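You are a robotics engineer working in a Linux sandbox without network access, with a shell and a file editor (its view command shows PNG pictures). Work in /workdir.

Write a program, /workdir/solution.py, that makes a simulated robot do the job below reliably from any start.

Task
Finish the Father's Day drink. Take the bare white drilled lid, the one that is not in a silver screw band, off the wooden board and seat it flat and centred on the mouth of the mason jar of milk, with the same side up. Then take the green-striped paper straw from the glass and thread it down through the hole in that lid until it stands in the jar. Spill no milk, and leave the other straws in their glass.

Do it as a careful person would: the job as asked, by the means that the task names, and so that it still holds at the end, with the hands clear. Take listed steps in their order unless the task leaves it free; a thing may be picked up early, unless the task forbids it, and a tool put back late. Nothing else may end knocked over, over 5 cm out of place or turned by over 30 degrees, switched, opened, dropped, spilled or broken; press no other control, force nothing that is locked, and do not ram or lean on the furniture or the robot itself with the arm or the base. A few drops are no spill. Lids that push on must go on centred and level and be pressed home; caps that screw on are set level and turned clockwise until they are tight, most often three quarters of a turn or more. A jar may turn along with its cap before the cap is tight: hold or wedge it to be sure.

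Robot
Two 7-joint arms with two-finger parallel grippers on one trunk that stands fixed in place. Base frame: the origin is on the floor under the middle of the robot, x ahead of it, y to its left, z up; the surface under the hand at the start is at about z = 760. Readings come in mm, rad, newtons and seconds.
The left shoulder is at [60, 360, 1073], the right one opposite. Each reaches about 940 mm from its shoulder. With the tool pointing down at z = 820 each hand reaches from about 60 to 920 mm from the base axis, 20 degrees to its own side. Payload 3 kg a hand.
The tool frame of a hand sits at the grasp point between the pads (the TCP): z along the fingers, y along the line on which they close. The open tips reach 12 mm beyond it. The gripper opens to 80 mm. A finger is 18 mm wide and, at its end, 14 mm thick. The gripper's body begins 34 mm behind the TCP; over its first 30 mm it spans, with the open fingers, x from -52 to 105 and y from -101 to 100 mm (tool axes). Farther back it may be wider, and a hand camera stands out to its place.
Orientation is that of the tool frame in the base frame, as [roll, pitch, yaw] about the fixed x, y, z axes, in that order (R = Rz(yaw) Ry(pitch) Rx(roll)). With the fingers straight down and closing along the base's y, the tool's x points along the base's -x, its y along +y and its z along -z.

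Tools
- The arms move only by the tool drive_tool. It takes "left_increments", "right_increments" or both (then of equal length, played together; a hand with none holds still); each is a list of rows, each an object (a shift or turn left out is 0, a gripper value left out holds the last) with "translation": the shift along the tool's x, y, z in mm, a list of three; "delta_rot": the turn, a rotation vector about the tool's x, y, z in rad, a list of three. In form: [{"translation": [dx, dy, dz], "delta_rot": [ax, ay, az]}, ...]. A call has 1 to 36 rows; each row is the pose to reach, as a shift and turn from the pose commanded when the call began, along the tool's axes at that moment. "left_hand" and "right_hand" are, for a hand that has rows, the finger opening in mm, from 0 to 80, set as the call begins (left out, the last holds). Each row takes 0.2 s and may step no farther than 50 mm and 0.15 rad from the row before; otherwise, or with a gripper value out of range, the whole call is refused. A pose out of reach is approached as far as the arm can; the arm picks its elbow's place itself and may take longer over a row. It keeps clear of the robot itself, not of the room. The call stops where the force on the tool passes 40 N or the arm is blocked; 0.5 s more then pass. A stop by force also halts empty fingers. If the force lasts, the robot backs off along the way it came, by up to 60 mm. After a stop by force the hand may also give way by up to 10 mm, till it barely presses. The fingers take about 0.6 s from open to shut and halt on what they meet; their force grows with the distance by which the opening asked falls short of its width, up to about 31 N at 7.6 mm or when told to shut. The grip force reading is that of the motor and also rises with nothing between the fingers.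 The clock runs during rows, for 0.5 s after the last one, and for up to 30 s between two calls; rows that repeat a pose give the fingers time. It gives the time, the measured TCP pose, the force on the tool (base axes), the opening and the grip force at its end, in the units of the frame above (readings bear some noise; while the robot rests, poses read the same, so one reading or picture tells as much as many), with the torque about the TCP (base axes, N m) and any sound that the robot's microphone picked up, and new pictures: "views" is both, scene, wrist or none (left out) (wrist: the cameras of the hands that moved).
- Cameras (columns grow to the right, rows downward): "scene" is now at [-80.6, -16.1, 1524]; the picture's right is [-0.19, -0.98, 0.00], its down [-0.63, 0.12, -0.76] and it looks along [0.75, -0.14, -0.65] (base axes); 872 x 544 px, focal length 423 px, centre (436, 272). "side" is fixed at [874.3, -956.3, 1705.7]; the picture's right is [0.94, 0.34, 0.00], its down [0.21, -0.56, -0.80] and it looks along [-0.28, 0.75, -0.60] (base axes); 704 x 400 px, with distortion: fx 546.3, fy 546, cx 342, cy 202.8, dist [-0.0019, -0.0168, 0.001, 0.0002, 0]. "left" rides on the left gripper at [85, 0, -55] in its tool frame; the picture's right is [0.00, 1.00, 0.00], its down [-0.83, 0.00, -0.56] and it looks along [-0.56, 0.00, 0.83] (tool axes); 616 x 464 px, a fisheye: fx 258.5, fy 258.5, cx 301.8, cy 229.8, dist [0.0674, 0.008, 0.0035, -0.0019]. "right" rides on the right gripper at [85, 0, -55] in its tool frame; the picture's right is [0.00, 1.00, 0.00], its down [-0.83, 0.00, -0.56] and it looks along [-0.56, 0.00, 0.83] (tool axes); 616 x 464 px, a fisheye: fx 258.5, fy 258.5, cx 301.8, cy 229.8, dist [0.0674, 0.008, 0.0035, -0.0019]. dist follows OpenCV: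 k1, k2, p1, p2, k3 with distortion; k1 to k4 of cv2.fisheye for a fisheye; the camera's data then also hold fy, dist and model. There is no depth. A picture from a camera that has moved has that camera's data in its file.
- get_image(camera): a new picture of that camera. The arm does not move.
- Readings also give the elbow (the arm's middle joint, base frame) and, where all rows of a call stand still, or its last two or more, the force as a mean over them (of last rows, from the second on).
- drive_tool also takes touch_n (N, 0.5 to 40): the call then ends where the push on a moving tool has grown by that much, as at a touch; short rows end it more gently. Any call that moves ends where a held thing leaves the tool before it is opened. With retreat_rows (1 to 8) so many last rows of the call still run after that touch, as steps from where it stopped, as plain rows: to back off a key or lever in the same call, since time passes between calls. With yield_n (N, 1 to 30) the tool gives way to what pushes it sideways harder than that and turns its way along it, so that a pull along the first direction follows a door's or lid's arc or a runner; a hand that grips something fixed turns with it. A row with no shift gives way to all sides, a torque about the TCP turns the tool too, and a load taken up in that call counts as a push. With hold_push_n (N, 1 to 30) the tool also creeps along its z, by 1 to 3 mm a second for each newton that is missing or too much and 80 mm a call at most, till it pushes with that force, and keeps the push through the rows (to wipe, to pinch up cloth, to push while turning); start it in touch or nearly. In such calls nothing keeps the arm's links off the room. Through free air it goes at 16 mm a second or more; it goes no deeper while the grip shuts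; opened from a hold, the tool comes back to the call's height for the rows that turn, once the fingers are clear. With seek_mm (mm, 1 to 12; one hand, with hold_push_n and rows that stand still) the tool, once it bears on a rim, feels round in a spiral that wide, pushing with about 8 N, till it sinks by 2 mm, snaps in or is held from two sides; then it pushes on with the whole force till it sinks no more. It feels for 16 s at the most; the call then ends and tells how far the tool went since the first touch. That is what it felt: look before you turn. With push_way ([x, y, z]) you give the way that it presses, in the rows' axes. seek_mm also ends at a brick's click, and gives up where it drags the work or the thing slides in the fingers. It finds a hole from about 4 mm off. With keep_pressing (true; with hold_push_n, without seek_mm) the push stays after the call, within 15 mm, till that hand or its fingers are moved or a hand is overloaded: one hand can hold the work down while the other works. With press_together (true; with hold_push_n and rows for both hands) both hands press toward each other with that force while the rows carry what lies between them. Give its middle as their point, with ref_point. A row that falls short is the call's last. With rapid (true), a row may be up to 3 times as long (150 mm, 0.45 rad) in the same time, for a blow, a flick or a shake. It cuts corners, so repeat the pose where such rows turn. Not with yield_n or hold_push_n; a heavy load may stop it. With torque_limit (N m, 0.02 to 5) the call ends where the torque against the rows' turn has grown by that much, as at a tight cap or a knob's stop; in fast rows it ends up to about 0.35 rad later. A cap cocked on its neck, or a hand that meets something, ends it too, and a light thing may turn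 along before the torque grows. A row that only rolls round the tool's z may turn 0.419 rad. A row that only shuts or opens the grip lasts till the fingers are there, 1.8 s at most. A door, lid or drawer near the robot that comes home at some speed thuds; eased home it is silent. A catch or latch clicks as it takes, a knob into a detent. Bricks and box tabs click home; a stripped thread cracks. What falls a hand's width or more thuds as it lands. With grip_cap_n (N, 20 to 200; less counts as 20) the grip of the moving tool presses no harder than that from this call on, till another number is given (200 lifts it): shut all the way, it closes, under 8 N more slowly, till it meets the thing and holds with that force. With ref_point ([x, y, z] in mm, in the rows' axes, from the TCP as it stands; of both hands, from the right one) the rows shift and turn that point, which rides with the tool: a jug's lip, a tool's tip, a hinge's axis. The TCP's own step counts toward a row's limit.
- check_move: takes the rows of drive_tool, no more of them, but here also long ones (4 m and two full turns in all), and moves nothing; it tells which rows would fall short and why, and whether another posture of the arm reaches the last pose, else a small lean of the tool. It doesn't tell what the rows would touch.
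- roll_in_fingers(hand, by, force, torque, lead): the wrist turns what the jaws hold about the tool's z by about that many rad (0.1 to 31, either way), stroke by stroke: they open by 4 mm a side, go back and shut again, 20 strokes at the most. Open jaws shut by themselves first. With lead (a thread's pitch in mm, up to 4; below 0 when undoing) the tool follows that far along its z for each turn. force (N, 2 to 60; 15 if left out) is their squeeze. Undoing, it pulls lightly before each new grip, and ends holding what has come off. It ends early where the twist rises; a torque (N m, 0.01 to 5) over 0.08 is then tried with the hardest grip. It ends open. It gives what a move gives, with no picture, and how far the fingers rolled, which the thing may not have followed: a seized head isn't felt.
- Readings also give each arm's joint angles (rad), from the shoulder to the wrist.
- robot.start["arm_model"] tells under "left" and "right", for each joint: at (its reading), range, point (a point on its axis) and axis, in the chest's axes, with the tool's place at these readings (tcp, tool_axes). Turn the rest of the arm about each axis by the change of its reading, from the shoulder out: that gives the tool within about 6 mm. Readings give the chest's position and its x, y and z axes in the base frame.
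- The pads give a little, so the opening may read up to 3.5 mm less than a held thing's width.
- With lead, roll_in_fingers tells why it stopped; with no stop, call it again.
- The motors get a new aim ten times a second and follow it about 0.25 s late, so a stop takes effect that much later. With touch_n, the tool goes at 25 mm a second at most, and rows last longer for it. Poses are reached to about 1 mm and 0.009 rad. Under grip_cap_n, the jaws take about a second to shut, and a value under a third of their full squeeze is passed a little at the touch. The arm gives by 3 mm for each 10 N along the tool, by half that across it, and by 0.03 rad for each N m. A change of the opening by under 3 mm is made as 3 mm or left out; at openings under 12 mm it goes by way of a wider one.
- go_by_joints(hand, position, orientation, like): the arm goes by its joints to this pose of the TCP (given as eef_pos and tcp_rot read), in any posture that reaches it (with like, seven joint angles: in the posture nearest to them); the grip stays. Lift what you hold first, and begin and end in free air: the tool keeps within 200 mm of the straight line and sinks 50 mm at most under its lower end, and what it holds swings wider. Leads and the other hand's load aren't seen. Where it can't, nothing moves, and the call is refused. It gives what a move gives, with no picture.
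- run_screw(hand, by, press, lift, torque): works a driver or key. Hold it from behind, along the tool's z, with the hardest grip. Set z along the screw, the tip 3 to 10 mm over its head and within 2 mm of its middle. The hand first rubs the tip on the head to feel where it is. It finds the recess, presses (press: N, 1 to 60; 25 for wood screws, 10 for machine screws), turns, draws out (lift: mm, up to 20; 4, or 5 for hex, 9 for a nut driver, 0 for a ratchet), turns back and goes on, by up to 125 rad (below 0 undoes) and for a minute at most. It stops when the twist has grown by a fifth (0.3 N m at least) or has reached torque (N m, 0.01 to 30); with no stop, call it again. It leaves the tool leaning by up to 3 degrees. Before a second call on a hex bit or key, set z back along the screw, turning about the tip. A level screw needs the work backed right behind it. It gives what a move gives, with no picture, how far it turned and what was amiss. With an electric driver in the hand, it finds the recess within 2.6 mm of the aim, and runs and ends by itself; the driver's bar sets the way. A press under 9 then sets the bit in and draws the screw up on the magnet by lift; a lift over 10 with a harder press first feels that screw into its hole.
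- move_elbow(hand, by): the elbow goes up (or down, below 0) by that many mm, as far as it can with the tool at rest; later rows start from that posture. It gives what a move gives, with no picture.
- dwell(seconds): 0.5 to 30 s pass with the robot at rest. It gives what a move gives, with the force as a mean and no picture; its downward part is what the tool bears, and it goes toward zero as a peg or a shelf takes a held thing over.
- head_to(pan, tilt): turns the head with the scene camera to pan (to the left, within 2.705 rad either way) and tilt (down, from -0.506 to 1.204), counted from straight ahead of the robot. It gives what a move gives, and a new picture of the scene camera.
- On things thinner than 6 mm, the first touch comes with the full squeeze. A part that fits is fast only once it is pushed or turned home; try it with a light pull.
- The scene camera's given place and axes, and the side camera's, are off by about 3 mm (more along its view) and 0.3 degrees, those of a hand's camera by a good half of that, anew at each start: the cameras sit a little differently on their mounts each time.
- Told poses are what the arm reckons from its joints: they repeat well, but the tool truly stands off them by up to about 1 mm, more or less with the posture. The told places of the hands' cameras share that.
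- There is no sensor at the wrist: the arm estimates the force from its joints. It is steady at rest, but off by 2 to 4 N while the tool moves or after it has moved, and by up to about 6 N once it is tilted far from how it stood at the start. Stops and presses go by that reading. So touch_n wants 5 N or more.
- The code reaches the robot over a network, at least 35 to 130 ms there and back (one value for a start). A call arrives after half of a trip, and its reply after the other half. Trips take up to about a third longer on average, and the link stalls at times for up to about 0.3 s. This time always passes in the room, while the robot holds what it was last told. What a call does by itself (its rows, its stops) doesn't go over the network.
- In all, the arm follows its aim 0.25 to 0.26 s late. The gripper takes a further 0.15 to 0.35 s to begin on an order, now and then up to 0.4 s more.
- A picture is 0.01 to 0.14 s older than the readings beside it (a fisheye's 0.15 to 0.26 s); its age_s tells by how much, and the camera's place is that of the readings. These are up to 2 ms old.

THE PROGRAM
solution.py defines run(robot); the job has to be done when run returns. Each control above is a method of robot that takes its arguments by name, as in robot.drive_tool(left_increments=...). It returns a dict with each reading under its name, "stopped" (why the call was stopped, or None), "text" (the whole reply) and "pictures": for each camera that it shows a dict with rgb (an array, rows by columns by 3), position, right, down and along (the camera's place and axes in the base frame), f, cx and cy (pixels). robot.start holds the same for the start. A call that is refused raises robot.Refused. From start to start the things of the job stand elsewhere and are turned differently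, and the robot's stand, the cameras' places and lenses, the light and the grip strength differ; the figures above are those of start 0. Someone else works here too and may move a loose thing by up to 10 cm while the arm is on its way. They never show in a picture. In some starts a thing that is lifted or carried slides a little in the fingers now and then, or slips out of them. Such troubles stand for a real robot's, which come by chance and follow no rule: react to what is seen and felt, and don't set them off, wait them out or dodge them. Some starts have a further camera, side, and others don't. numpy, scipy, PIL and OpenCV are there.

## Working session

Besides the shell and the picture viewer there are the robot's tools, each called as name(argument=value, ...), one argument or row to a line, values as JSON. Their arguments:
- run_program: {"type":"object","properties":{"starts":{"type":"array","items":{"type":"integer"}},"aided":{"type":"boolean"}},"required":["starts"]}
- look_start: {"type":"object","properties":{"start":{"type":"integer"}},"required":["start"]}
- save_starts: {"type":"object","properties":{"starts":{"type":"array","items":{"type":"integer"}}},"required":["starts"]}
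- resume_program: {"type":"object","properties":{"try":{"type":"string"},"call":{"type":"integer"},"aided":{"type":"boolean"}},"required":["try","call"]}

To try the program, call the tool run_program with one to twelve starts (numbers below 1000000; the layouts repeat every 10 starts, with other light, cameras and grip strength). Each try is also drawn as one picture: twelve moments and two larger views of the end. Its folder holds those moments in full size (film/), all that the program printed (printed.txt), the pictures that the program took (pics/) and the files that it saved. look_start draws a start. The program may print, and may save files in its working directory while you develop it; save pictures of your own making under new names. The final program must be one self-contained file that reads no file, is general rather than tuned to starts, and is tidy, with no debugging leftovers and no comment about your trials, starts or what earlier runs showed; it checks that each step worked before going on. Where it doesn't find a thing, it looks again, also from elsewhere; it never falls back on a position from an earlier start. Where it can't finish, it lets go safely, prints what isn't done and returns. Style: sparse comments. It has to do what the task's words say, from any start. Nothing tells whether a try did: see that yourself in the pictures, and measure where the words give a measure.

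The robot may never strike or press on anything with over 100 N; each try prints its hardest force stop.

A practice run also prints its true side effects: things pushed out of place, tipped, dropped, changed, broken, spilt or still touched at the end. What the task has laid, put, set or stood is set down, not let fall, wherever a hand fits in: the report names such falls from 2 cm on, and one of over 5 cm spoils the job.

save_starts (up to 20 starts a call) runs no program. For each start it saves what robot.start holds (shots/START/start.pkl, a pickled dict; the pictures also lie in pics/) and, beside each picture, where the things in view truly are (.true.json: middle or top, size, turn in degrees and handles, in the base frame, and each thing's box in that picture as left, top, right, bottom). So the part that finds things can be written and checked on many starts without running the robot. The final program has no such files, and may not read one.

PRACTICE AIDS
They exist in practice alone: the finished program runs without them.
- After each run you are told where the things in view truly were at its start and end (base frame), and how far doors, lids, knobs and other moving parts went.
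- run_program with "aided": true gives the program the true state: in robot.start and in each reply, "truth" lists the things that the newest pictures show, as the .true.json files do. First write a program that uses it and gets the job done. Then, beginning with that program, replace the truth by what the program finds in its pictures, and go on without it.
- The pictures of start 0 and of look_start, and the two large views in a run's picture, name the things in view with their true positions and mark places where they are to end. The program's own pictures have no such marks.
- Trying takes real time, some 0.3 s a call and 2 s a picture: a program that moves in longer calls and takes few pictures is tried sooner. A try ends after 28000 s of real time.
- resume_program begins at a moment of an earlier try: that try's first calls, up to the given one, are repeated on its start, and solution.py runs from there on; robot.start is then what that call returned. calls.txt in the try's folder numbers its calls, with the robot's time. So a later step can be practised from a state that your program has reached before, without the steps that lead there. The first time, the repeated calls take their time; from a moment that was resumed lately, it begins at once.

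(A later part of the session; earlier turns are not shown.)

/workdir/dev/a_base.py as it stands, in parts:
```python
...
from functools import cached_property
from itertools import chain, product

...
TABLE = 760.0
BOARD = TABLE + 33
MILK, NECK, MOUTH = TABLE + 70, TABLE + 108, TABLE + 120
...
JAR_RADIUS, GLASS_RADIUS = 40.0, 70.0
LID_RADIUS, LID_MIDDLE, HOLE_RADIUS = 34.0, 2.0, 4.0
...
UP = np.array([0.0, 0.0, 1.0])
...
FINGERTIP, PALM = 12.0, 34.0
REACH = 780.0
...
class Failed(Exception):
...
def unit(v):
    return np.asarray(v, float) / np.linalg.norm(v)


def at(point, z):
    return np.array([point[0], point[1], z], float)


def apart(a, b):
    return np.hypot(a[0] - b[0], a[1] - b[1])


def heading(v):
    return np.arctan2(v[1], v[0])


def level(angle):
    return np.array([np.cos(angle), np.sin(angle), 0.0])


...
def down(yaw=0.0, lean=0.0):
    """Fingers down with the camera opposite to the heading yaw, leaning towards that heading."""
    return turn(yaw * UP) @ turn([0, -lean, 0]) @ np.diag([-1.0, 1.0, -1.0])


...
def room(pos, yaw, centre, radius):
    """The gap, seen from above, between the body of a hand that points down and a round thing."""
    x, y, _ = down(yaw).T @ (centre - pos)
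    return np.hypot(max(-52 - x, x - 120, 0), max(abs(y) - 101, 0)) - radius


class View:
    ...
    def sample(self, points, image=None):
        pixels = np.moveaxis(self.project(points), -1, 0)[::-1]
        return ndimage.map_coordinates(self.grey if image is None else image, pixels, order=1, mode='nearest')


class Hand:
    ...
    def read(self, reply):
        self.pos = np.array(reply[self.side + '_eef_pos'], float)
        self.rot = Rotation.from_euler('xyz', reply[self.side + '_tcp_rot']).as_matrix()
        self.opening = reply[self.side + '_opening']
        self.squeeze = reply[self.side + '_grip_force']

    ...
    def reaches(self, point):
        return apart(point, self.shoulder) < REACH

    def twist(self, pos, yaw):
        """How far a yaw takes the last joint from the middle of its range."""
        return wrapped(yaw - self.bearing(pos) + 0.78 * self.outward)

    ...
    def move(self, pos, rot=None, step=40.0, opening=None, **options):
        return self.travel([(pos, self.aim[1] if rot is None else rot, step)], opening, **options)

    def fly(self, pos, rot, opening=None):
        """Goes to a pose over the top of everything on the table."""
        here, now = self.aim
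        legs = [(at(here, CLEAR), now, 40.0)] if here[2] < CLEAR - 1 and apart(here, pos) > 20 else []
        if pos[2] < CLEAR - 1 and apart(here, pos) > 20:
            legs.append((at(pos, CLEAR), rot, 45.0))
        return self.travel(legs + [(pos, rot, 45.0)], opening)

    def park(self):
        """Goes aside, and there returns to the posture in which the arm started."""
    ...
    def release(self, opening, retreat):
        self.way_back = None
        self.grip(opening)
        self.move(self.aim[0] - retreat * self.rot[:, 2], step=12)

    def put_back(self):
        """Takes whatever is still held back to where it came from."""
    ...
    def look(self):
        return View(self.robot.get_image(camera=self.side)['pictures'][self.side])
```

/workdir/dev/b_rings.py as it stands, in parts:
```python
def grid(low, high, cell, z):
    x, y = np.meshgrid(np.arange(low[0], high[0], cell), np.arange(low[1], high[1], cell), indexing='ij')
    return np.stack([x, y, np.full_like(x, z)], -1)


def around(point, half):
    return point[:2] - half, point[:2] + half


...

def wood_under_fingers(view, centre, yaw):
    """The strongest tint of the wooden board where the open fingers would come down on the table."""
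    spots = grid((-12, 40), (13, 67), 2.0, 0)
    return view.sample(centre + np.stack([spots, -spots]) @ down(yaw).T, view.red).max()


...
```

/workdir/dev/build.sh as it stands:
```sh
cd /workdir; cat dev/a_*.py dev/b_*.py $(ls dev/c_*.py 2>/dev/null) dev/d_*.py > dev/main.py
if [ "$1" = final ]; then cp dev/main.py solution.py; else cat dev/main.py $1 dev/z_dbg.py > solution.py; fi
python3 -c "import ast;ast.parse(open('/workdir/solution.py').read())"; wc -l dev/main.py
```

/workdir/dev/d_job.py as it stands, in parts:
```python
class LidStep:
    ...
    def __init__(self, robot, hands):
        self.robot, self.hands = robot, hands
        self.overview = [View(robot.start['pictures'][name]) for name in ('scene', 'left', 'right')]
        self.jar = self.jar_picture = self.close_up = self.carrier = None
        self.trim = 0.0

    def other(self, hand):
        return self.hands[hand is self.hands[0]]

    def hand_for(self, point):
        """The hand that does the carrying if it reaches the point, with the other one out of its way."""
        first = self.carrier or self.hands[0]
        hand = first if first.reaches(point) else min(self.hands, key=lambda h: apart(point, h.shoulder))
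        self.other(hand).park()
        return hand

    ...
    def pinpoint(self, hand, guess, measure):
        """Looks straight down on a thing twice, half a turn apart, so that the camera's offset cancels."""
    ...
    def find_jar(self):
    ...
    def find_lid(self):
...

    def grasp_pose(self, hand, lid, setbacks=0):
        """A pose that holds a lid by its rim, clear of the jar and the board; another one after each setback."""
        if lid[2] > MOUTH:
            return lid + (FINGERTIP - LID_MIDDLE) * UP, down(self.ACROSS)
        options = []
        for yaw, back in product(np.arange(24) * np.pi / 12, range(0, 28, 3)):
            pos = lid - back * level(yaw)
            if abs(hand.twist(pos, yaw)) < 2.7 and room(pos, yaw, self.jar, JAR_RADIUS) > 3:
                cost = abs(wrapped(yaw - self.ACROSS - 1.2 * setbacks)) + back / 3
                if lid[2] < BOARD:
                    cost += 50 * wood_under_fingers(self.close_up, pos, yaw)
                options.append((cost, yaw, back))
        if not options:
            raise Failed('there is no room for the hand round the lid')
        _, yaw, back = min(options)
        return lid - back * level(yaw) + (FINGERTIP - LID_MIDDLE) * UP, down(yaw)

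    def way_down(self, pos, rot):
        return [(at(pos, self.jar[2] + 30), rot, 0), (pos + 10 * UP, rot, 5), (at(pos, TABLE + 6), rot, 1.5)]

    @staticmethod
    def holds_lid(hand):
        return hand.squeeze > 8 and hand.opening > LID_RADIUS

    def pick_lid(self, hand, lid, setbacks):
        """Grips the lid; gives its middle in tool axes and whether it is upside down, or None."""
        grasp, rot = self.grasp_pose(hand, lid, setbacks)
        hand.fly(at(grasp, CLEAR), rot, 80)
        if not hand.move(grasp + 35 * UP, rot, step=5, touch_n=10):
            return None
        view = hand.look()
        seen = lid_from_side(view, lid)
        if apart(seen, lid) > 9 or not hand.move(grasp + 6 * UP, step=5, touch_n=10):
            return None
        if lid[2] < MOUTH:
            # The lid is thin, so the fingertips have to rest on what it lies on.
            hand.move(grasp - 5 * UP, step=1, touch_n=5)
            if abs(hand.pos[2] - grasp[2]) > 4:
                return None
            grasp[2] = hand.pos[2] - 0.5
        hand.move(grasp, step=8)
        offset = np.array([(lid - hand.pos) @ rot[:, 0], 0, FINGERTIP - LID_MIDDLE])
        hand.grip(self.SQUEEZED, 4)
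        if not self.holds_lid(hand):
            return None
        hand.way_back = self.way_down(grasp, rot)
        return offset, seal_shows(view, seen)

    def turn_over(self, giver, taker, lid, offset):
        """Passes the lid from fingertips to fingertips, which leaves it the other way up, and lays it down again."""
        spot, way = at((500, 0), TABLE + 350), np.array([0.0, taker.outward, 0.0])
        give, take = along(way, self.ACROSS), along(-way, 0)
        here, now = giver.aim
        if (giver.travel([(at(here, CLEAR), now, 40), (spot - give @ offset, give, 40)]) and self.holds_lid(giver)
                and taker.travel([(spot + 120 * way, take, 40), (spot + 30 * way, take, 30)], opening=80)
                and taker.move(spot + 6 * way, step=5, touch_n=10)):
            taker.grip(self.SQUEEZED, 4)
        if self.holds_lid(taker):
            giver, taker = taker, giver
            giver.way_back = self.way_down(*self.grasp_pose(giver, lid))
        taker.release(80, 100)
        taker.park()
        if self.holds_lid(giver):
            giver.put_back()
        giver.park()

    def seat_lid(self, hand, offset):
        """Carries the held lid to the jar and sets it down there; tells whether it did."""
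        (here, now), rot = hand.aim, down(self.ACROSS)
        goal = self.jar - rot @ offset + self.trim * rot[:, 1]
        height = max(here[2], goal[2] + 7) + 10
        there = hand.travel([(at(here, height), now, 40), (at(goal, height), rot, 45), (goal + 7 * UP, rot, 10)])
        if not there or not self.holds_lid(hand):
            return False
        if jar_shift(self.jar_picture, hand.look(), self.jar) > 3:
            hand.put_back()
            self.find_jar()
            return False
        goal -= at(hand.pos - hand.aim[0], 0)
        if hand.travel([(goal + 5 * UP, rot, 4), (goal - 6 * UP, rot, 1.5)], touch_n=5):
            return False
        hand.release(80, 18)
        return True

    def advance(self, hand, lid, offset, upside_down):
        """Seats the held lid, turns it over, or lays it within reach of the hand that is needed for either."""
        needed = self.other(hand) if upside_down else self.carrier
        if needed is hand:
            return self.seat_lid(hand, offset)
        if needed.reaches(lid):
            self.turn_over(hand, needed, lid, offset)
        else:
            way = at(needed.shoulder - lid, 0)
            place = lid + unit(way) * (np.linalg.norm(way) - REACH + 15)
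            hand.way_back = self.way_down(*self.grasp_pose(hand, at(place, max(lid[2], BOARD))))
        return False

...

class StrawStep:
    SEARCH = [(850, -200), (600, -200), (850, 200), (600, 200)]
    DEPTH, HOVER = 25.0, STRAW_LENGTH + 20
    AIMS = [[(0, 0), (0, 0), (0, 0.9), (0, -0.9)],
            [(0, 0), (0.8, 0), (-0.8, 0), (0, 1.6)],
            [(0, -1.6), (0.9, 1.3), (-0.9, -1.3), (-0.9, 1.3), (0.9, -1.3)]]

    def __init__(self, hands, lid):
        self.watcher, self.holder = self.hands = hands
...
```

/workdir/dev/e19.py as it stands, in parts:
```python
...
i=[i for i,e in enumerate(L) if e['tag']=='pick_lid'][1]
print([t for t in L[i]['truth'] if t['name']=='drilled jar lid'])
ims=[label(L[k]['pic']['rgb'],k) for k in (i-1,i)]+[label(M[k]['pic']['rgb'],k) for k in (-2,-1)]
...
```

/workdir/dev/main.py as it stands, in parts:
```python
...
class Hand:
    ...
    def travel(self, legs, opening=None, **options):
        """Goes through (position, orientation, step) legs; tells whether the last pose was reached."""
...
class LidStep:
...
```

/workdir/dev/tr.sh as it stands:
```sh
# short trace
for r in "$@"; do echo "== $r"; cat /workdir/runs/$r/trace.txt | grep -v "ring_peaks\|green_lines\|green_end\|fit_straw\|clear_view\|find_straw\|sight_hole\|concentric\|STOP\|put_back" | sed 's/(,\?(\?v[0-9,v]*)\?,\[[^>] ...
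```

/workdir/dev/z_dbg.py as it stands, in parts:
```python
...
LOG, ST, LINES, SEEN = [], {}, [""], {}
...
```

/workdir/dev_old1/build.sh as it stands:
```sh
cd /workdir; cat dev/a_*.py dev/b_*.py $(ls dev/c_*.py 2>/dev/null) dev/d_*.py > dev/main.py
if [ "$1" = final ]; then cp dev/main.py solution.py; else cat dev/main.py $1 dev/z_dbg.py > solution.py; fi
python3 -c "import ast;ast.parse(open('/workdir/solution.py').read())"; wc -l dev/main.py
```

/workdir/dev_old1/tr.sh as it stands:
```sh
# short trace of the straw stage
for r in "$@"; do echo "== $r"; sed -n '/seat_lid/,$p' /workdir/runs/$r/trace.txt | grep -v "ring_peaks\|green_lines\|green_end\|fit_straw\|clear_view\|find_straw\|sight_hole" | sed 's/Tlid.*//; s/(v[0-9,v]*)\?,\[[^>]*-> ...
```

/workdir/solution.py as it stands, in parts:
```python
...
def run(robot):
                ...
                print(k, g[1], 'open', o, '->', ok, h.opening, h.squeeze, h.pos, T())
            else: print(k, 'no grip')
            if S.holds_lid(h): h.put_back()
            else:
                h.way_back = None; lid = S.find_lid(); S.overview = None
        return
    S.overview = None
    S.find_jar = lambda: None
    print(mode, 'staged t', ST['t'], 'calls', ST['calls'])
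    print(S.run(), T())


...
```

View /workdir/pics/a.png

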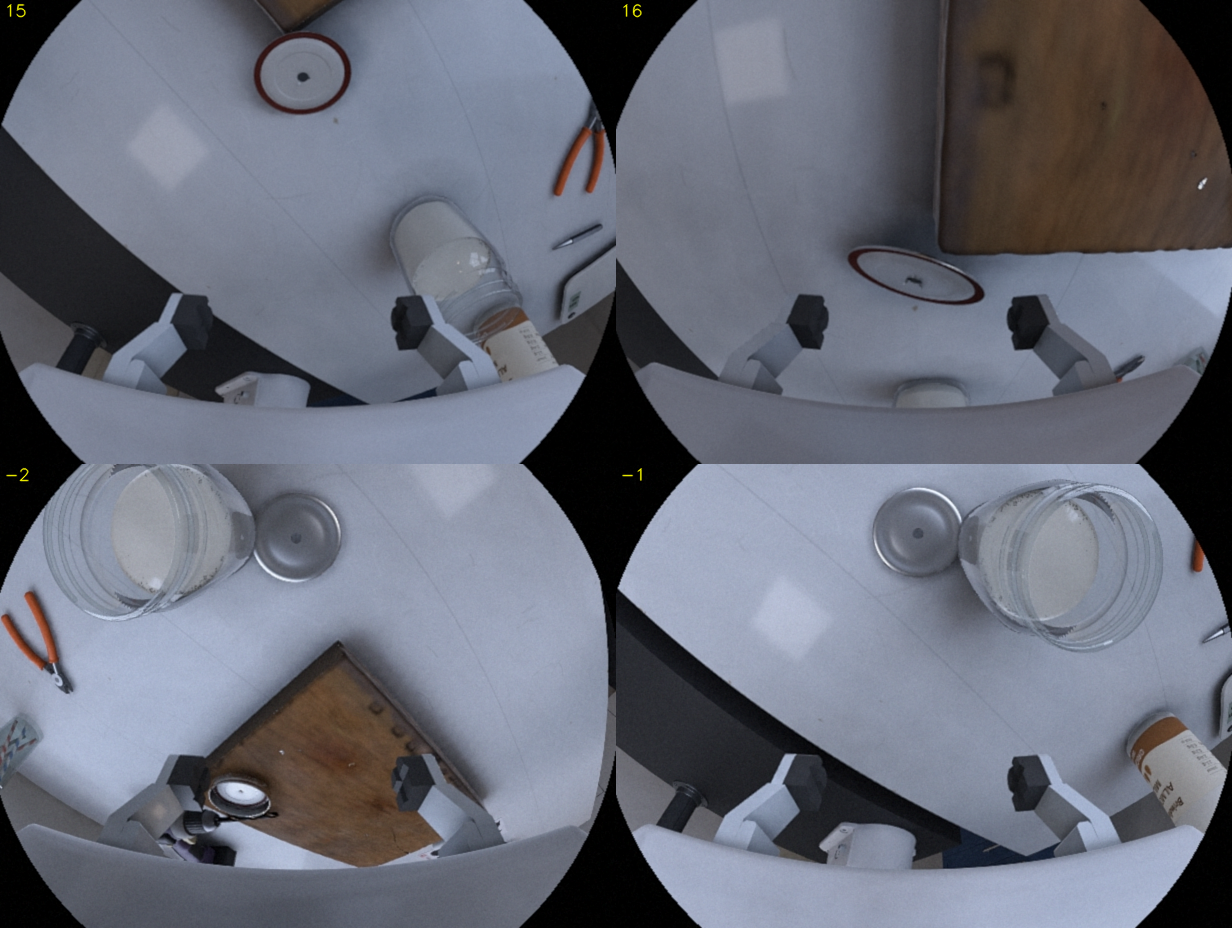

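```bash
cd /workdir/dev; python3 - <<'E'
s=open('d_job.py').read()
old=s[s.index('    def grasp_pose'):s.index('    def way_down')]
new='''    def grasp_pose(self, hand, lid, setbacks=0):
        """A pose that holds a lid by its rim, clear of the jar and the board, or None; it turns with each setback."""
        pos = lid + (FINGERTIP - LID_MIDDLE) * UP
        if lid[2] > MOUTH:
            return pos, down(self.ACROSS)
        yaws = self.ACROSS + 1.2 * setbacks + np.pi / 12 * np.array(sorted(range(-12, 12), key=abs))
        if lid[2] < BOARD:
            wood = np.array([wood_under_fingers(self.close_up, lid, yaw) for yaw in yaws])
            yaws = yaws[wood < wood.min() + 0.05]
        for yaw in yaws:
            if abs(hand.twist(pos, yaw)) < 2.7 and room(pos, yaw, self.jar, JAR_RADIUS) > 3:
                return pos, down(yaw)
        return None

    def drag_clear(self, lid):
        """Pulls a lid that lies by the jar or leans on the board into the open, under the shut fingertips."""
        yaw = heading(self.jar - lid)
        hand = min(self.hands, key=lambda h: (not h.reaches(lid), abs(h.twist(lid, yaw))))
        self.other(hand).park()
        start = lid + min(room(lid, yaw, self.jar, JAR_RADIUS) - 3, 0) * level(yaw)
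        hand.fly(at(start, MOUTH + 30), down(yaw), 0)
        view = hand.look()
        goal = min((lid + 68 * level(angle) for angle in np.arange(0, 2 * np.pi, 0.2)),
                   key=lambda goal: 800 * wood_near(view, goal) - min(apart(goal, self.jar), 170))
        hand.move(at(start, TABLE + FINGERTIP), step=5, touch_n=8)
        hand.move(hand.aim[0] + goal - lid, step=2, hold_push_n=6)
        hand.move(hand.aim[0] + 40 * UP)

'''
s=s.replace(old,new)
s=s.replace('''    def pick_lid(self, hand, lid, setbacks):
        """Grips the lid; gives its middle in tool axes and whether it is upside down, or None."""
        grasp, rot = self.grasp_pose(hand, lid, setbacks)
''','''    def pick_lid(self, hand, lid, grasp, rot):
        """Grips the lid; gives its middle in tool axes and whether it is upside down, or None."""
''')
s=s.replace("def turn_over(self, giver, taker, lid, offset):","def turn_over(self, giver, taker, offset):")
s=s.replace('''which leaves it the other way up, and lays it down again."""''','''which leaves it the other way up."""''')
old=s[s.index("        if self.holds_lid(taker):\n"):s.index('    def seat_lid')]
new='''        if self.holds_lid(taker):
            giver, taker = taker, giver
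        taker.release(80, 100)
        taker.park()
        self.lay_aside(giver)

    def lay_aside(self, hand):
        """Lays the held lid on the board where both hands reach it."""
        if self.holds_lid(hand):
            hand.way_back = self.way_down(*self.grasp_pose(hand, self.within_reach))
            hand.put_back()
        hand.way_back = None
        hand.park()

'''
s=s.replace(old,new)
old=s[s.index("    def advance"):s.index('class StrawStep')]
new='''    def bring_on(self, hand, lid, setbacks):
        """Takes the next step that the lid needs on its way to the jar; tells whether it is now seated."""
        pose = self.grasp_pose(hand, lid, setbacks)
        if lid[2] < BOARD and (setbacks or not pose):
            self.drag_clear(lid)
            return False
        grasp = pose and self.pick_lid(hand, lid, *pose)
        if not grasp:
            hand.release(80, 30)
            return False
        offset, upside_down = grasp
        if upside_down:
            self.turn_over(hand, self.other(hand), offset)
        elif hand is not self.carrier:
            self.lay_aside(hand)
        elif self.seat_lid(hand, offset):
            return True
        else:
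            self.lay_aside(hand)
        return False

    def run(self):
        """Gives the middle of the seated lid."""
        self.find_jar()
        lid, setbacks = self.find_lid(), 0
        way = at(self.hands[1].shoulder - lid, 0)
        self.within_reach = lid + unit(way) * max(np.linalg.norm(way) - REACH + 15, 0)
        for attempt in range(14):
            hand, before, self.overview = self.hand_for(lid), lid, None
            lid = self.pinpoint(hand, self.jar, lid_from_above) if self.bring_on(hand, lid, setbacks) else None
            if lid is None:
                lid = self.find_lid()
            elif apart(lid, self.jar) < 1.4 + 0.2 * attempt:
                return lid
            elif apart(lid, self.jar) < 5:
                self.trim += 0.7 * (self.jar - lid) @ down(self.ACROSS)[:, 1]
            setbacks = setbacks + 1 if apart(lid, before) < 10 else 0
        raise Failed('the lid would not sit centred on the jar')


'''
s=s.replace(old,new)
s=s.replace("self.jar = self.jar_picture = self.close_up = self.carrier = None","self.jar = self.jar_picture = self.close_up = self.carrier = self.within_reach = None")
open('d_job.py','w').write(s)
s=open('b_rings.py').read()
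s=s.replace('''def wood_under_fingers(''','''def wood_near(view, centre):
    return view.sample(grid(*around(centre, 45), 3.0, TABLE), view.red).mean()


def wood_under_fingers(''')
open('b_rings.py','w').write(s)
s=open('a_base.py').read()
s=s.replace('from itertools import chain, product','from itertools import chain')
open('a_base.py','w').write(s)
E
sed -n '/def turn_over/,/^class StrawStep/p' d_job.py
```

```text
    def turn_over(self, giver, taker, offset):
        """Passes the lid from fingertips to fingertips, which leaves it the other way up."""
        spot, way = at((500, 0), TABLE + 350), np.array([0.0, taker.outward, 0.0])
        give, take = along(way, self.ACROSS), along(-way, 0)
        here, now = giver.aim
        if (giver.travel([(at(here, CLEAR), now, 40), (spot - give @ offset, give, 40)]) and self.holds_lid(giver)
                and taker.travel([(spot + 120 * way, take, 40), (spot + 30 * way, take, 30)], opening=80)
                and taker.move(spot + 6 * way, step=5, touch_n=10)):
            taker.grip(self.SQUEEZED, 4)
        if self.holds_lid(taker):
            giver, taker = taker, giver
        taker.release(80, 100)
        taker.park()
        self.lay_aside(giver)

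    def lay_aside(self, hand):
        """Lays the held lid on the board where both hands reach it."""
        if self.holds_lid(hand):
            hand.way_back = self.way_down(*self.grasp_pose(hand, self.within_reach))
            hand.put_back()
        hand.way_back = None
        hand.park()

    def seat_lid(self, hand, offset):
        """Carries the held lid to the jar and sets it down there; tells whether it did."""
        (here, now), rot = hand.aim, down(self.ACROSS)
        goal = self.jar - rot @ offset + self.trim * rot[:, 1]
        height = max(here[2], goal[2] + 7) + 10
        there = hand.travel([(at(here, height), now, 40), (at(goal, height), rot, 45), (goal + 7 * UP, rot, 10)])
        if not there or not self.holds_lid(hand):
            return False
        if jar_shift(self.jar_picture, hand.look(), self.jar) > 3:
            hand.put_back()
            self.find_jar()
            return False
        goal -= at(hand.pos - hand.aim[0], 0)
        if hand.travel([(goal + 5 * UP, rot, 4), (goal - 6 * UP, rot, 1.5)], touch_n=5):
            return False
        hand.release(80, 18)
        return True

    def bring_on(self, hand, lid, setbacks):
        """Takes the next step that the lid needs on its way to the jar; tells whether it is now seated."""
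        pose = self.grasp_pose(hand, lid, setbacks)
        if lid[2] < BOARD and (setbacks or not pose):
            self.drag_clear(lid)
            return False
        grasp = pose and self.pick_lid(hand, lid, *pose)
        if not grasp:
            hand.release(80, 30)
            return False
        offset, upside_down = grasp
        if upside_down:
            self.turn_over(hand, self.other(hand), offset)
        elif hand is not self.carrier:
            self.lay_aside(hand)
        elif self.seat_lid(hand, offset):
            return True
        else:
            self.lay_aside(hand)
        return False

    def run(self):
        """Gives the middle of the seated lid."""
        self.find_jar()
        lid, setbacks = self.find_lid(), 0
        way = at(self.hands[1].shoulder - lid, 0)
        self.within_reach = lid + unit(way) * max(np.linalg.norm(way) - REACH + 15, 0)
        for attempt in range(14):
            hand, before, self.overview = self.hand_for(lid), lid, None
            lid = self.pinpoint(hand, self.jar, lid_from_above) if self.bring_on(hand, lid, setbacks) else None
            if lid is None:
                lid = self.find_lid()
            elif apart(lid, self.jar) < 1.4 + 0.2 * attempt:
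                return lid
            elif apart(lid, self.jar) < 5:
                self.trim += 0.7 * (self.jar - lid) @ down(self.ACROSS)[:, 1]
            setbacks = setbacks + 1 if apart(lid, before) < 10 else 0
        raise Failed('the lid would not sit centred on the jar')


class StrawStep:
```

```bash
cd /workdir; cat > dev/x7.py <<'E'

def run(robot):
    hands = L, R = Hand(robot, 'left'), Hand(robot, 'right')
    S = LidStep(robot, hands)
    S.find_jar(); lid = S.find_lid(); jar = S.jar
    T = lambda: (SEEN['drilled jar lid']['centre'], SEEN['drilled jar lid']['tilt'])
    near = lambda *p: apart(jar, p) < 8
    R.park()
    g = S.pick_lid(L, lid, *S.grasp_pose(L, lid)); S.overview = None
    if near(466, -124):
        S.within_reach = at((450, 60), 795); S.turn_over(L, R, g[0])
    elif near(495, -94):
        L.way_back = S.way_down(at((600, 68), 805), down(-np.pi / 2)); L.put_back()
    else:
        way = level(2.2 if near(515, -103) else 1.2 if near(512, -81) else -1.0)
        spot = at(jar, 772) + 104 * way
        h = L
        if near(480, -78):
            S.within_reach = at((560, 150), 795); S.lay_aside(L); h = R
            S.pick_lid(R, S.within_reach, *S.grasp_pose(R, S.within_reach))
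        if near(512, -81):
            way = level(2.6); spot = at(jar, 772) + 104 * way
        rot = down(heading(-way))
        h.way_back = S.way_down(spot, rot); h.put_back()
        if near(512, -81):
            goal = at((545, -3), 773); way = unit(at(spot - goal, 0)); rot = down(-np.pi / 2)
            h.fly(at(spot, 830), rot, 0); h.move(at(spot, 770), step=3, touch_n=8)
            h.travel([(at((470, 25), h.aim[0][2]), rot, 2)], hold_push_n=6)
            h.move(at(h.aim[0], 900))
        else:
            h.fly(spot + 50 * way + 60 * UP, rot, 0); h.move(spot + 50 * way + 1 * UP, step=10)
            h.move(spot + (43 - 32) * way + 1 * UP, step=3); h.move(spot + 30 * way + 60 * UP, step=10)
    S.overview = None
    S.find_jar = lambda: None
    first = [lid]; fl = S.find_lid
    def once():
        S.find_lid = fl
        found = fl(); print('staged t', ST['t'], 'calls', ST['calls'], found, T())
        class P(np.ndarray): pass
        return found
    S.find_lid = once
    way = at(R.shoulder - lid, 0); keep = lid + unit(way) * max(np.linalg.norm(way) - REACH + 15, 0)
    bo = S.bring_on
    def bring(*a):
        S.within_reach = keep; return bo(*a)
    S.bring_on = bring
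    print(S.run(), T())
E
bash dev/build.sh dev/x7.py
```

```text
906 dev/main.py
```

run_program(
  starts=[22,23,26,27],
  aided=true,
)

```text
start 22: the program ran to its end; ended at 393 s after 177 calls; force stops 0; side effects: lid was dropped, not set down; picture: runs/051_start22/film.png
truly, at the start (base frame, mm): drilled jar lid middle [550.0, 220.0, 795.0], turned -90.0 degrees; mason jar middle [466.0, -124.0, 821.0], turned 103.0 degrees; paper straw middle [852.0, -176.0, 858.0], turned -156.0 degrees; bottle cap middle [510.0, -380.0, 977.0], turned -105.0 degrees; original almond milk bottle middle [510.0, -380.0, 871.0], turned -105.0 degrees; centre punch middle [666.0, -298.0, 765.0], turned -15.0 degrees; screw band middle [653.0, 133.0, 801.0], turned -15.0 degrees; clippers handle middle [663.0, -150.0, 765.0], turned to 20.0 degrees (shut 0.0, open 20.0); pilot-holed jar lid middle [653.0, 133.0, 796.0], turned -15.0 degrees; wire clippers middle [699.0, -161.0, 765.0], turned 70.0 degrees; drill chuck middle [753.0, 144.0, 796.0], turned to -0.0 degrees (shut 0.0, open 360.0); pine backing board middle [591.0, 290.0, 776.0], turned -90.0 degrees; kitchen scale tare button middle [664.0, -520.0, 779.0], slid to -0.0 (shut 0.0, open 2.0); drill trigger middle [842.0, 156.0, 795.0], slid to -0.0 (shut 0.0, open 7.0); drill speed switch middle [815.0, 81.0, 794.0], slid to 0.0 (shut 0.0, open 9.0)
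truly, at the end (base frame, mm): drilled jar lid middle [468.0, -125.0, 882.0], turned 47.0 degrees; mason jar middle [466.0, -124.0, 821.0], turned 103.0 degrees; paper straw middle [852.0, -176.0, 858.0], turned -156.0 degrees; bottle cap middle [510.0, -380.0, 977.0], turned -105.0 degrees; original almond milk bottle middle [510.0, -380.0, 871.0], turned -105.0 degrees; clippers handle middle [663.0, -150.0, 765.0], turned to 20.0 degrees (shut 0.0, open 20.0); wire clippers middle [699.0, -161.0, 765.0], turned 70.0 degrees; centre punch middle [666.0, -298.0, 765.0], turned -15.0 degrees; kitchen scale tare button middle [664.0, -520.0, 779.0], slid to -0.0 (shut 0.0, open 2.0)
truly, parts that move: clippers handle turns from 0 (shut) to 20 (open) degrees: 20 at the start, 20 to 20 on the way, 20 at the end; drill chuck turns from 0 (shut) to 360 (open) degrees: -0 at the start, -0 to -0 on the way, -0 at the end; kitchen scale tare button slides from 0 (shut) to 2 (open) mm: -0 at the start, -0 to -0 on the way, -0 at the end; drill trigger slides from 0 (shut) to 7 (open) mm: -0 at the start, -0 to -0 on the way, -0 at the end; drill speed switch slides from 0 (shut) to 9 (open) mm: 0 at the start, 0 to 0 on the way, 0 at the end; drill direction switch slides from -4 (shut) to 4 (open) mm: 4 at the start, 4 to 4 on the way, 4 at the end
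staged t 128.4 calls 53 [451.4  63.3 762. ] ([451.0, 61.0, 780.0], 148)
[ 468.5 -123.5  882. ] ([468.0, -125.0, 882.0], 0)
t=393 pics=54 real=731

start 23: the program ran to its end; ended at 431 s after 184 calls; force stops 3, the hardest at 40 N; side effects: none; picture: runs/051_start23/film.png
truly, at the start (base frame, mm): drilled jar lid middle [600.0, 170.0, 795.0], turned -90.0 degrees; mason jar middle [515.0, -103.0, 821.0], turned 158.0 degrees; paper straw middle [902.0, -226.0, 858.0], turned -156.0 degrees; bottle cap middle [560.0, -430.0, 977.0], turned -105.0 degrees; original almond milk bottle middle [560.0, -430.0, 871.0], turned -105.0 degrees; screw band middle [703.0, 83.0, 801.0], turned -15.0 degrees; pilot-holed jar lid middle [703.0, 83.0, 796.0], turned -15.0 degrees; pine backing board middle [641.0, 240.0, 776.0], turned -90.0 degrees; drill chuck middle [803.0, 94.0, 796.0], turned to -0.0 degrees (shut 0.0, open 360.0)
truly, at the end (base frame, mm): drilled jar lid middle [516.0, -104.0, 882.0], turned -38.0 degrees; mason jar middle [515.0, -103.0, 821.0], turned 158.0 degrees; paper straw middle [902.0, -226.0, 858.0], turned -156.0 degrees; bottle cap middle [560.0, -430.0, 977.0], turned -105.0 degrees; original almond milk bottle middle [560.0, -430.0, 871.0], turned -105.0 degrees; clippers handle middle [713.0, -200.0, 765.0], turned to 20.0 degrees (shut 0.0, open 20.0); wire clippers middle [749.0, -211.0, 765.0], turned 70.0 degrees; screw band middle [703.0, 83.0, 801.0], turned -15.0 degrees; pilot-holed jar lid middle [703.0, 83.0, 796.0], turned -15.0 degrees; centre punch middle [716.0, -348.0, 765.0], turned -15.0 degrees
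truly, parts that move: drill chuck turns from 0 (shut) to 360 (open) degrees: -0 at the start, -0 to -0 on the way, -0 at the end; clippers handle turns from 0 (shut) to 20 (open) degrees: 20 at the start, 20 to 20 on the way, 20 at the end; drill speed switch slides from 0 (shut) to 9 (open) mm: 0 at the start, 0 to 0 on the way, 0 at the end; drill direction switch slides from -4 (shut) to 4 (open) mm: 4 at the start, 4 to 4 on the way, 4 at the end; drill trigger slides from 0 (shut) to 7 (open) mm: -0 at the start, -0 to -0 on the way, -0 at the end
staged t 90.7 calls 39 [473.  -40.3 762. ] ([473.0, -43.0, 762.0], 0)
[ 514.8 -101.   882. ] ([516.0, -104.0, 882.0], 0)
t=431 pics=66 real=775

start 26: the program ran to its end; ended at 225 s after 109 calls; force stops 0; side effects: none; picture: runs/051_start26/film.png
truly, at the start (base frame, mm): drilled jar lid middle [600.0, 220.0, 795.0], turned -90.0 degrees; mason jar middle [495.0, -94.0, 821.0], turned -82.0 degrees; paper straw middle [902.0, -176.0, 858.0], turned -156.0 degrees; bottle cap middle [560.0, -380.0, 977.0], turned -105.0 degrees; screw band middle [703.0, 133.0, 801.0], turned -15.0 degrees; pilot-holed jar lid middle [703.0, 133.0, 796.0], turned -15.0 degrees; pine backing board middle [641.0, 290.0, 776.0], turned -90.0 degrees; drill chuck middle [803.0, 144.0, 796.0], turned to -0.0 degrees (shut 0.0, open 360.0); original almond milk bottle middle [560.0, -380.0, 871.0], turned -105.0 degrees; drill speed switch middle [865.0, 80.0, 794.0], slid to 0.0 (shut 0.0, open 9.0); drill trigger middle [892.0, 155.0, 795.0], slid to -0.0 (shut 0.0, open 7.0); cordless drill middle [918.0, 155.0, 794.0], turned 153.0 degrees
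truly, at the end (base frame, mm): drilled jar lid middle [497.0, -94.0, 882.0], turned -76.0 degrees; mason jar middle [495.0, -94.0, 821.0], turned -82.0 degrees; paper straw middle [902.0, -176.0, 858.0], turned -156.0 degrees; bottle cap middle [560.0, -380.0, 977.0], turned -105.0 degrees; original almond milk bottle middle [560.0, -380.0, 871.0], turned -105.0 degrees; clippers handle middle [713.0, -150.0, 765.0], turned to 20.0 degrees (shut 0.0, open 20.0); wire clippers middle [749.0, -162.0, 765.0], turned 70.0 degrees; centre punch middle [716.0, -298.0, 765.0], turned -15.0 degrees
truly, parts that move: drill chuck turns from 0 (shut) to 360 (open) degrees: -0 at the start, -0 to -0 on the way, -0 at the end; drill speed switch slides from 0 (shut) to 9 (open) mm: 0 at the start, 0 to 0 on the way, 0 at the end; drill trigger slides from 0 (shut) to 7 (open) mm: -0 at the start, -0 to -0 on the way, -0 at the end; clippers handle turns from 0 (shut) to 20 (open) degrees: 20 at the start, 20 to 20 on the way, 20 at the end; drill direction switch slides from -4 (shut) to 4 (open) mm: 4 at the start, 4 to 4 on the way, 4 at the end
staged t 89.9 calls 42 [601.2  67.1 762. ] ([601.0, 68.0, 780.0], 37)
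[497.6 -94.1 882. ] ([497.0, -94.0, 882.0], 0)
t=225 pics=41 real=429

start 27: the program ran to its end; ended at 226 s after 91 calls; force stops 0; side effects: none; picture: runs/051_start27/film.png
truly, at the start (base frame, mm): drilled jar lid middle [600.0, 170.0, 795.0], turned -90.0 degrees; mason jar middle [480.0, -78.0, 821.0], turned 159.0 degrees; paper straw middle [902.0, -226.0, 858.0], turned -156.0 degrees; bottle cap middle [560.0, -430.0, 977.0], turned -105.0 degrees; original almond milk bottle middle [560.0, -430.0, 871.0], turned -105.0 degrees; pine backing board middle [641.0, 240.0, 776.0], turned -90.0 degrees; screw band middle [703.0, 83.0, 801.0], turned -15.0 degrees; pilot-holed jar lid middle [703.0, 83.0, 796.0], turned -15.0 degrees; centre punch middle [716.0, -348.0, 765.0], turned -15.0 degrees; clippers handle middle [713.0, -200.0, 765.0], turned to 20.0 degrees (shut 0.0, open 20.0); wire clippers middle [749.0, -211.0, 765.0], turned 70.0 degrees; kitchen scale tare button middle [714.0, -570.0, 779.0], slid to -0.0 (shut 0.0, open 2.0); drill chuck middle [803.0, 94.0, 796.0], turned to -0.0 degrees (shut 0.0, open 360.0)
truly, at the end (base frame, mm): drilled jar lid middle [480.0, -79.0, 882.0], turned -106.0 degrees; mason jar middle [480.0, -78.0, 821.0], turned 159.0 degrees; paper straw middle [902.0, -226.0, 858.0], turned -156.0 degrees; bottle cap middle [560.0, -430.0, 977.0], turned -105.0 degrees; original almond milk bottle middle [560.0, -430.0, 871.0], turned -105.0 degrees; clippers handle middle [713.0, -200.0, 765.0], turned to 20.0 degrees (shut 0.0, open 20.0); screw band middle [703.0, 83.0, 801.0], turned -15.0 degrees; pilot-holed jar lid middle [703.0, 83.0, 796.0], turned -15.0 degrees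; wire clippers middle [749.0, -211.0, 765.0], turned 70.0 degrees
truly, parts that move: clippers handle turns from 0 (shut) to 20 (open) degrees: 20 at the start, 20 to 20 on the way, 20 at the end; kitchen scale tare button slides from 0 (shut) to 2 (open) mm: -0 at the start, -0 to -0 on the way, -0 at the end; drill chuck turns from 0 (shut) to 360 (open) degrees: -0 at the start, -0 to -0 on the way, -0 at the end; drill speed switch slides from 0 (shut) to 9 (open) mm: 0 at the start, 0 to 0 on the way, 0 at the end; drill trigger slides from 0 (shut) to 7 (open) mm: -0 at the start, -0 to -0 on the way, -0 at the end; drill direction switch slides from -4 (shut) to 4 (open) mm: 4 at the start, 4 to 4 on the way, 4 at the end
staged t 138.8 calls 56 [ 519.3 -141.1  762. ] ([520.0, -140.0, 762.0], 0)
[480.  -80.1 882. ] ([480.0, -79.0, 882.0], 0)
t=226 pics=26 real=465
```

```bash
cd /workdir; for s in 22 23 26 27; do bash dev/tr.sh 051_start$s | grep -v "pinpoint\|bring_on\|seal_shows\|jar_shift" | tail -n +7; done
```

```text
 91.8 short right [450. 60. 766.] at [450. 60.3 786.8] F [0.1, -0.9, -0.1] call 32
 103.8 lay_aside: (,right) -> None 
 103.8 turn_over: (,left,right,[-0.1 0. 10. ]) -> None 
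 128.4 find_lid: () -> [451.4 63.3 762. ] Tlid=[451.0, 61.0, 780.0]/148
 141.4 pick_lid: (,left,[451.4 63.3 762. ],[451.4 63.3 772. ],A) -> None Tlid=[451.0, 61.0, 780.0]/148
 170.3 find_lid: () -> [451.5 63.4 762. ] Tlid=[451.0, 61.0, 780.0]/148
 179.2 short left [451.5 63.4 772. ] at [452. 62.6 798.7] F [-0.5, 1.1, 2.6] call 79
 186.8 short left [512.2 31. 798.7] at [511.9 31.2 773.7] F [-1.4, 1.6, 6.5] call 80
 188.0 drag_clear: (,[451.5 63.4 762. ]) -> None 
 207.8 find_lid: () -> [488.1 36.1 762. ] Tlid=[487.0, 34.0, 762.0]/180
 225.1 short left [488.1 36.1 767. ] at [488. 36.8 772. ] F [0.6, 1.0, -2.4] call 98
 228.6 pick_lid: (,left,[488.1 36.1 762. ],[488.1 36.1 771.5],A) -> ([ 0.3 0. 10. ],True) Tlid=[489.0, 33.0, 762.0]/180
 231.1 short left [ 500. 10. 1110.3] at [ 490.9 28.4 1050. ] F [1.2, 0.1, -1.3] call 101
 241.6 lay_aside: (,left) -> None 
 241.6 turn_over: (,left,right,[ 0.3 0. 10. ]) -> None 
 259.2 find_lid: () -> [486.4 27.2 762. ] Tlid=[484.0, 24.0, 764.0]/178
 268.7 short left [486.4 27.2 772. ] at [486.8 27.3 775.9] F [-1.1, 1.7, -0.4] call 121
 277.4 drag_clear: (,[486.4 27.2 762. ]) -> None 
 297.6 find_lid: () -> [550. 24.6 762. ] Tlid=[547.0, 21.0, 762.0]/180
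 315.3 short left [550. 24.6 767. ] at [550.5 25. 771.9] F [-0.1, 1.0, -1.7] call 140
 318.7 pick_lid: (,left,[550. 24.6 762. ],[550. 24.6 771.4],A) -> ([ 0.7 0. 10. ],True) Tlid=[550.0, 19.0, 762.0]/180
 322.1 short left [ 500. 10. 1110.7] at [ 518.9 15.8 1078.6] F [0.0, -2.4, -0.1] call 143
 337.1 lay_aside: (,left) -> None 
 337.1 turn_over: (,left,right,[ 0.7 0. 10. ]) -> None 
 354.7 find_lid: () -> [522.3 -43.8 762. ] Tlid=[521.0, -46.0, 762.0]/0
 372.1 short left [522.3 -43.8 767. ] at [522.6 -43.3 772. ] F [1.0, 1.2, -0.2] call 166
 375.4 pick_lid: (,left,[522.3 -43.8 762. ],[522.3 -43.8 771.5],A) -> ([ 0.5 0. 10. ],False) Tlid=[521.0, -46.0, 762.0]/0
 380.1 short left [ 467. -121.9 886. ] at [ 467.7 -122.7 894. ] F [0.4, 0.5, -0.4] call 171
 382.6 seat_lid: (,left,[ 0.5 0. 10. ]) -> True Tlid=[468.0, -125.0, 882.0]/0
 392.9 run: () -> [ 468.5 -123.5 882. ] 
 58.0 short left [453.1 -17.2 766. ] at [453.3 -17.1 772.2] F [-0.7, 1.0, -0.2] call 22
 90.7 find_lid: () -> [473. -40.3 762. ] Tlid=[473.0, -43.0, 762.0]/0
 101.3 short left [461. -22.6 772. ] at [461.3 -22.7 775.2] F [-0.3, 2.1, -0.6] call 42
 104.7 short left [421.3 32.3 775.2] at [447.2 -3.1 772.5] F [-0.3, -1.0, 0.8] call 43
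 105.8 drag_clear: (,[473. -40.3 762. ]) -> None 
 124.7 find_lid: () -> [470.8 -39.4 762. ] Tlid=[472.0, -41.0, 762.0]/0
 135.3 short left [459.6 -23.6 772. ] at [460.5 -23.9 775.6] F [-1.4, 0.1, 0.4] call 58
 144.2 drag_clear: (,[470.8 -39.4 762. ]) -> None 
 163.1 find_lid: () -> [469.2 -37. 762. ] Tlid=[470.0, -39.0, 762.0]/0
 173.7 short left [459.7 -23.5 772. ] at [459.9 -23.3 775.9] F [-0.3, 0.2, 0.0] call 74
 182.6 drag_clear: (,[469.2 -37. 762. ]) -> None 
 201.3 find_lid: () -> [466.8 -33.2 762. ] Tlid=[467.0, -35.0, 762.0]/0
 211.8 short left [459.9 -23.4 772. ] at [460.6 -24.2 776.2] F [-0.4, 1.6, 1.9] call 90
 220.8 drag_clear: (,[466.8 -33.2 762. ]) -> None 
 239.8 find_lid: () -> [463.8 -29.4 762. ] Tlid=[464.0, -31.0, 762.0]/0
 250.3 short left [459.7 -23.5 772. ] at [460.2 -23.6 776.4] F [-1.4, 0.0, -1.0] call 106
 259.2 drag_clear: (,[463.8 -29.4 762. ]) -> None 
 278.2 find_lid: () -> [463.9 -24.8 762. ] Tlid=[465.0, -27.0, 762.0]/0
 288.8 short left [462. -21.9 772. ] at [462.7 -22. 776.4] F [-2.4, 0.9, 0.4] call 122
 297.8 drag_clear: (,[463.9 -24.8 762. ]) -> None 
 316.7 find_lid: () -> [460.1 -17.7 762. ] Tlid=[461.0, -20.0, 762.0]/0
 327.4 short left [460.1 -17.7 772. ] at [460.3 -18.1 775.3] F [-3.5, 3.0, 0.2] call 138
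 333.4 short left [432. 43.7 775.3] at [438.4 29.1 771.6] F [-1.3, 0.0, 0.7] call 139
 334.6 drag_clear: (,[460.1 -17.7 762. ]) -> None 
 353.8 find_lid: () -> [456.4 -9.4 762. ] Tlid=[458.0, -12.0, 762.0]/0
 364.4 short left [456.4 -9.4 772. ] at [456.5 -10. 775.3] F [-0.4, 2.4, 0.5] call 154
 373.4 drag_clear: (,[456.4 -9.4 762. ]) -> None 
 392.4 find_lid: () -> [450.5 15.6 762. ] Tlid=[452.0, 14.0, 762.0]/0
 410.5 short left [450.5 15.6 767. ] at [450.8 15.2 771.5] F [-0.8, -1.1, -0.6] call 173
 413.2 pick_lid: (,left,[450.5 15.6 762. ],[450.5 15.6 771. ],A) -> ([ 0.1 0. 10. ],False) Tlid=[451.0, 14.0, 762.0]/0
 418.1 short left [ 514.3 -101.4 886. ] at [ 514.9 -102. 890.9] F [-1.0, 1.4, 0.7] call 178
 420.5 seat_lid: (,left,[ 0.1 0. 10. ]) -> True Tlid=[516.0, -104.0, 882.0]/0
 430.9 run: () -> [ 514.8 -101. 882. ] 
 60.2 short left [600. 68. 766.] at [600.4 67.3 789.1] F [-0.6, -0.3, 0.7] call 23
 89.9 find_lid: () -> [601.2 67.1 762. ] Tlid=[601.0, 68.0, 780.0]/37
 102.8 pick_lid: (,left,[601.2 67.1 762. ],[601.2 67.1 772. ],A) -> None Tlid=[601.0, 68.0, 780.0]/37
 148.2 find_lid: () -> [601.3 66.7 762. ] Tlid=[601.0, 68.0, 780.0]/37
 156.2 short left [601.3 66.7 772. ] at [602.3 66.4 803.6] F [-1.4, -0.6, 1.8] call 79
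 163.8 short left [655. 23.5 803.6] at [654.6 23.6 773.8] F [-3.2, 3.0, 7.2] call 80
 165.2 drag_clear: (,[601.3 66.7 762. ]) -> None 
 186.2 find_lid: () -> [623.1 40.2 762. ] Tlid=[622.0, 40.0, 762.0]/0
 203.9 short left [623.1 40.2 767. ] at [623.8 40.4 771.9] F [-2.5, 1.3, 1.4] call 98
 206.7 pick_lid: (,left,[623.1 40.2 762. ],[623.1 40.2 771.4],A) -> ([ 0.4 0. 10. ],False) Tlid=[623.0, 40.0, 762.0]/0
 211.7 short left [495.9 -94.2 886. ] at [496.7 -94.4 894.1] F [-0.7, 1.8, 2.2] call 103
 214.3 seat_lid: (,left,[ 0.4 0. 10. ]) -> True Tlid=[497.0, -94.0, 882.0]/0
 224.6 run: () -> [497.6 -94.1 882. ] 
 55.5 short left [560. 150. 766.] at [560.7 150.3 805.3] F [-0.5, 0.0, -0.1] call 22
 64.2 lay_aside: (,left) -> None 
 84.5 short right [560. 150. 800.] at [560. 150.1 805.7] F [-0.1, 0.4, 0.8] call 32
 87.2 pick_lid: (,right,[560. 150. 795.],[560. 150. 805.2],A) -> ([-0.1 0. 10. ],False) Tlid=[560.0, 151.0, 795.0]/0
 101.1 short right [ 536.2 -167.1 766. ] at [ 536.2 -167.1 772.7] F [-0.8, 1.5, 1.0] call 37
 138.8 find_lid: () -> [ 519.3 -141.1 762. ] Tlid=[520.0, -140.0, 762.0]/0
 156.6 short right [ 531.2 -159.6 772. ] at [ 532. -159.7 775.5] F [-0.2, 1.2, 0.0] call 61
 165.3 drag_clear: (,[ 519.3 -141.1 762. ]) -> None 
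 186.2 find_lid: () -> [ 551.2 -199.2 762. ] Tlid=[552.0, -198.0, 762.0]/0
 204.4 short left [ 551.2 -199.2 767. ] at [ 551. -198.7 772.6] F [0.9, -1.7, -0.2] call 80
 206.9 pick_lid: (,left,[ 551.2 -199.2 762. ],[ 551.2 -199.2 772.1],A) -> ([-0.6 0. 10. ],False) Tlid=[552.0, -199.0, 762.0]/0
 213.4 short left [479.2 -78.7 886. ] at [479.9 -78.7 894.3] F [-0.9, -1.8, -0.1] call 85
 216.0 seat_lid: (,left,[-0.6 0. 10. ]) -> True Tlid=[480.0, -79.0, 882.0]/0
 226.2 run: () -> [480. -80.1 882. ] 
```

```bash
cd /workdir; grep -H "short .* 88[5-7]\. *\] at" runs/0[345]*/trace.txt | sed 's/runs.//; s/.trace.txt//; s/  */ /g' | awk '{printf "%s:", $1; for(i=1;i<=NF;i++) if($i=="F") printf " %s\n", $(i-1)=="]"?$(i-2):$(i-1)}' | tr '\n' ' '; echo; cat runs/051_start22/calls.txt | sed -n 96,104p | cut -c1-200; ls runs/051_start22/film | head -20; grep -n "STOP" runs/051_start23/trace.txt | cut -c1-140 | head
```

```text
048_start44:: 892.3] 049_start21:: 894.1] 049_start46:: 894.1] 050_start25:: 892.1] 051_start22:: 894. 051_start23:: 890.9] 051_start26:: 894.1] 051_start27:: 894.3] 
96 220.9 s get_image
97 222.9 s drive_tool
98 225.1 s drive_tool
99 226.1 s drive_tool
100 228.6 s drive_tool
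101 231.1 s drive_tool
102 232.1 s drive_tool
103 234.7 s drive_tool
104 236.0 s drive_tool
00_0s.png
01_28s.png
02_51s.png
03_78s.png
04_103s.png
05_128s.png
06_150s.png
07_194s.png
08_235s.png
09_284s.png
10_337s.png
11_393s.png
22:  44.1 STOP stopped in row 10 (left hand): the force on the tool changed by as muc
26:  58.0 STOP stopped in row 36 (left hand): the force on the tool changed by as muc
40: 101.3 STOP stopped in row 29 (left hand): the force on the tool changed by as muc
42: 104.7 STOP stopped in row 14 (left hand): the force on the tool passed its limit 
57: 135.3 STOP stopped in row 29 (left hand): the force on the tool changed by as muc
72: 173.7 STOP stopped in row 29 (left hand): the force on the tool changed by as muc
87: 211.8 STOP stopped in row 29 (left hand): the force on the tool changed by as muc
102: 250.3 STOP stopped in row 29 (left hand): the force on the tool passed its limit 
117: 288.8 STOP stopped in row 29 (left hand): the force on the tool changed by as muc
132: 327.4 STOP stopped in row 29 (left hand): the force on the tool changed by as muc
```

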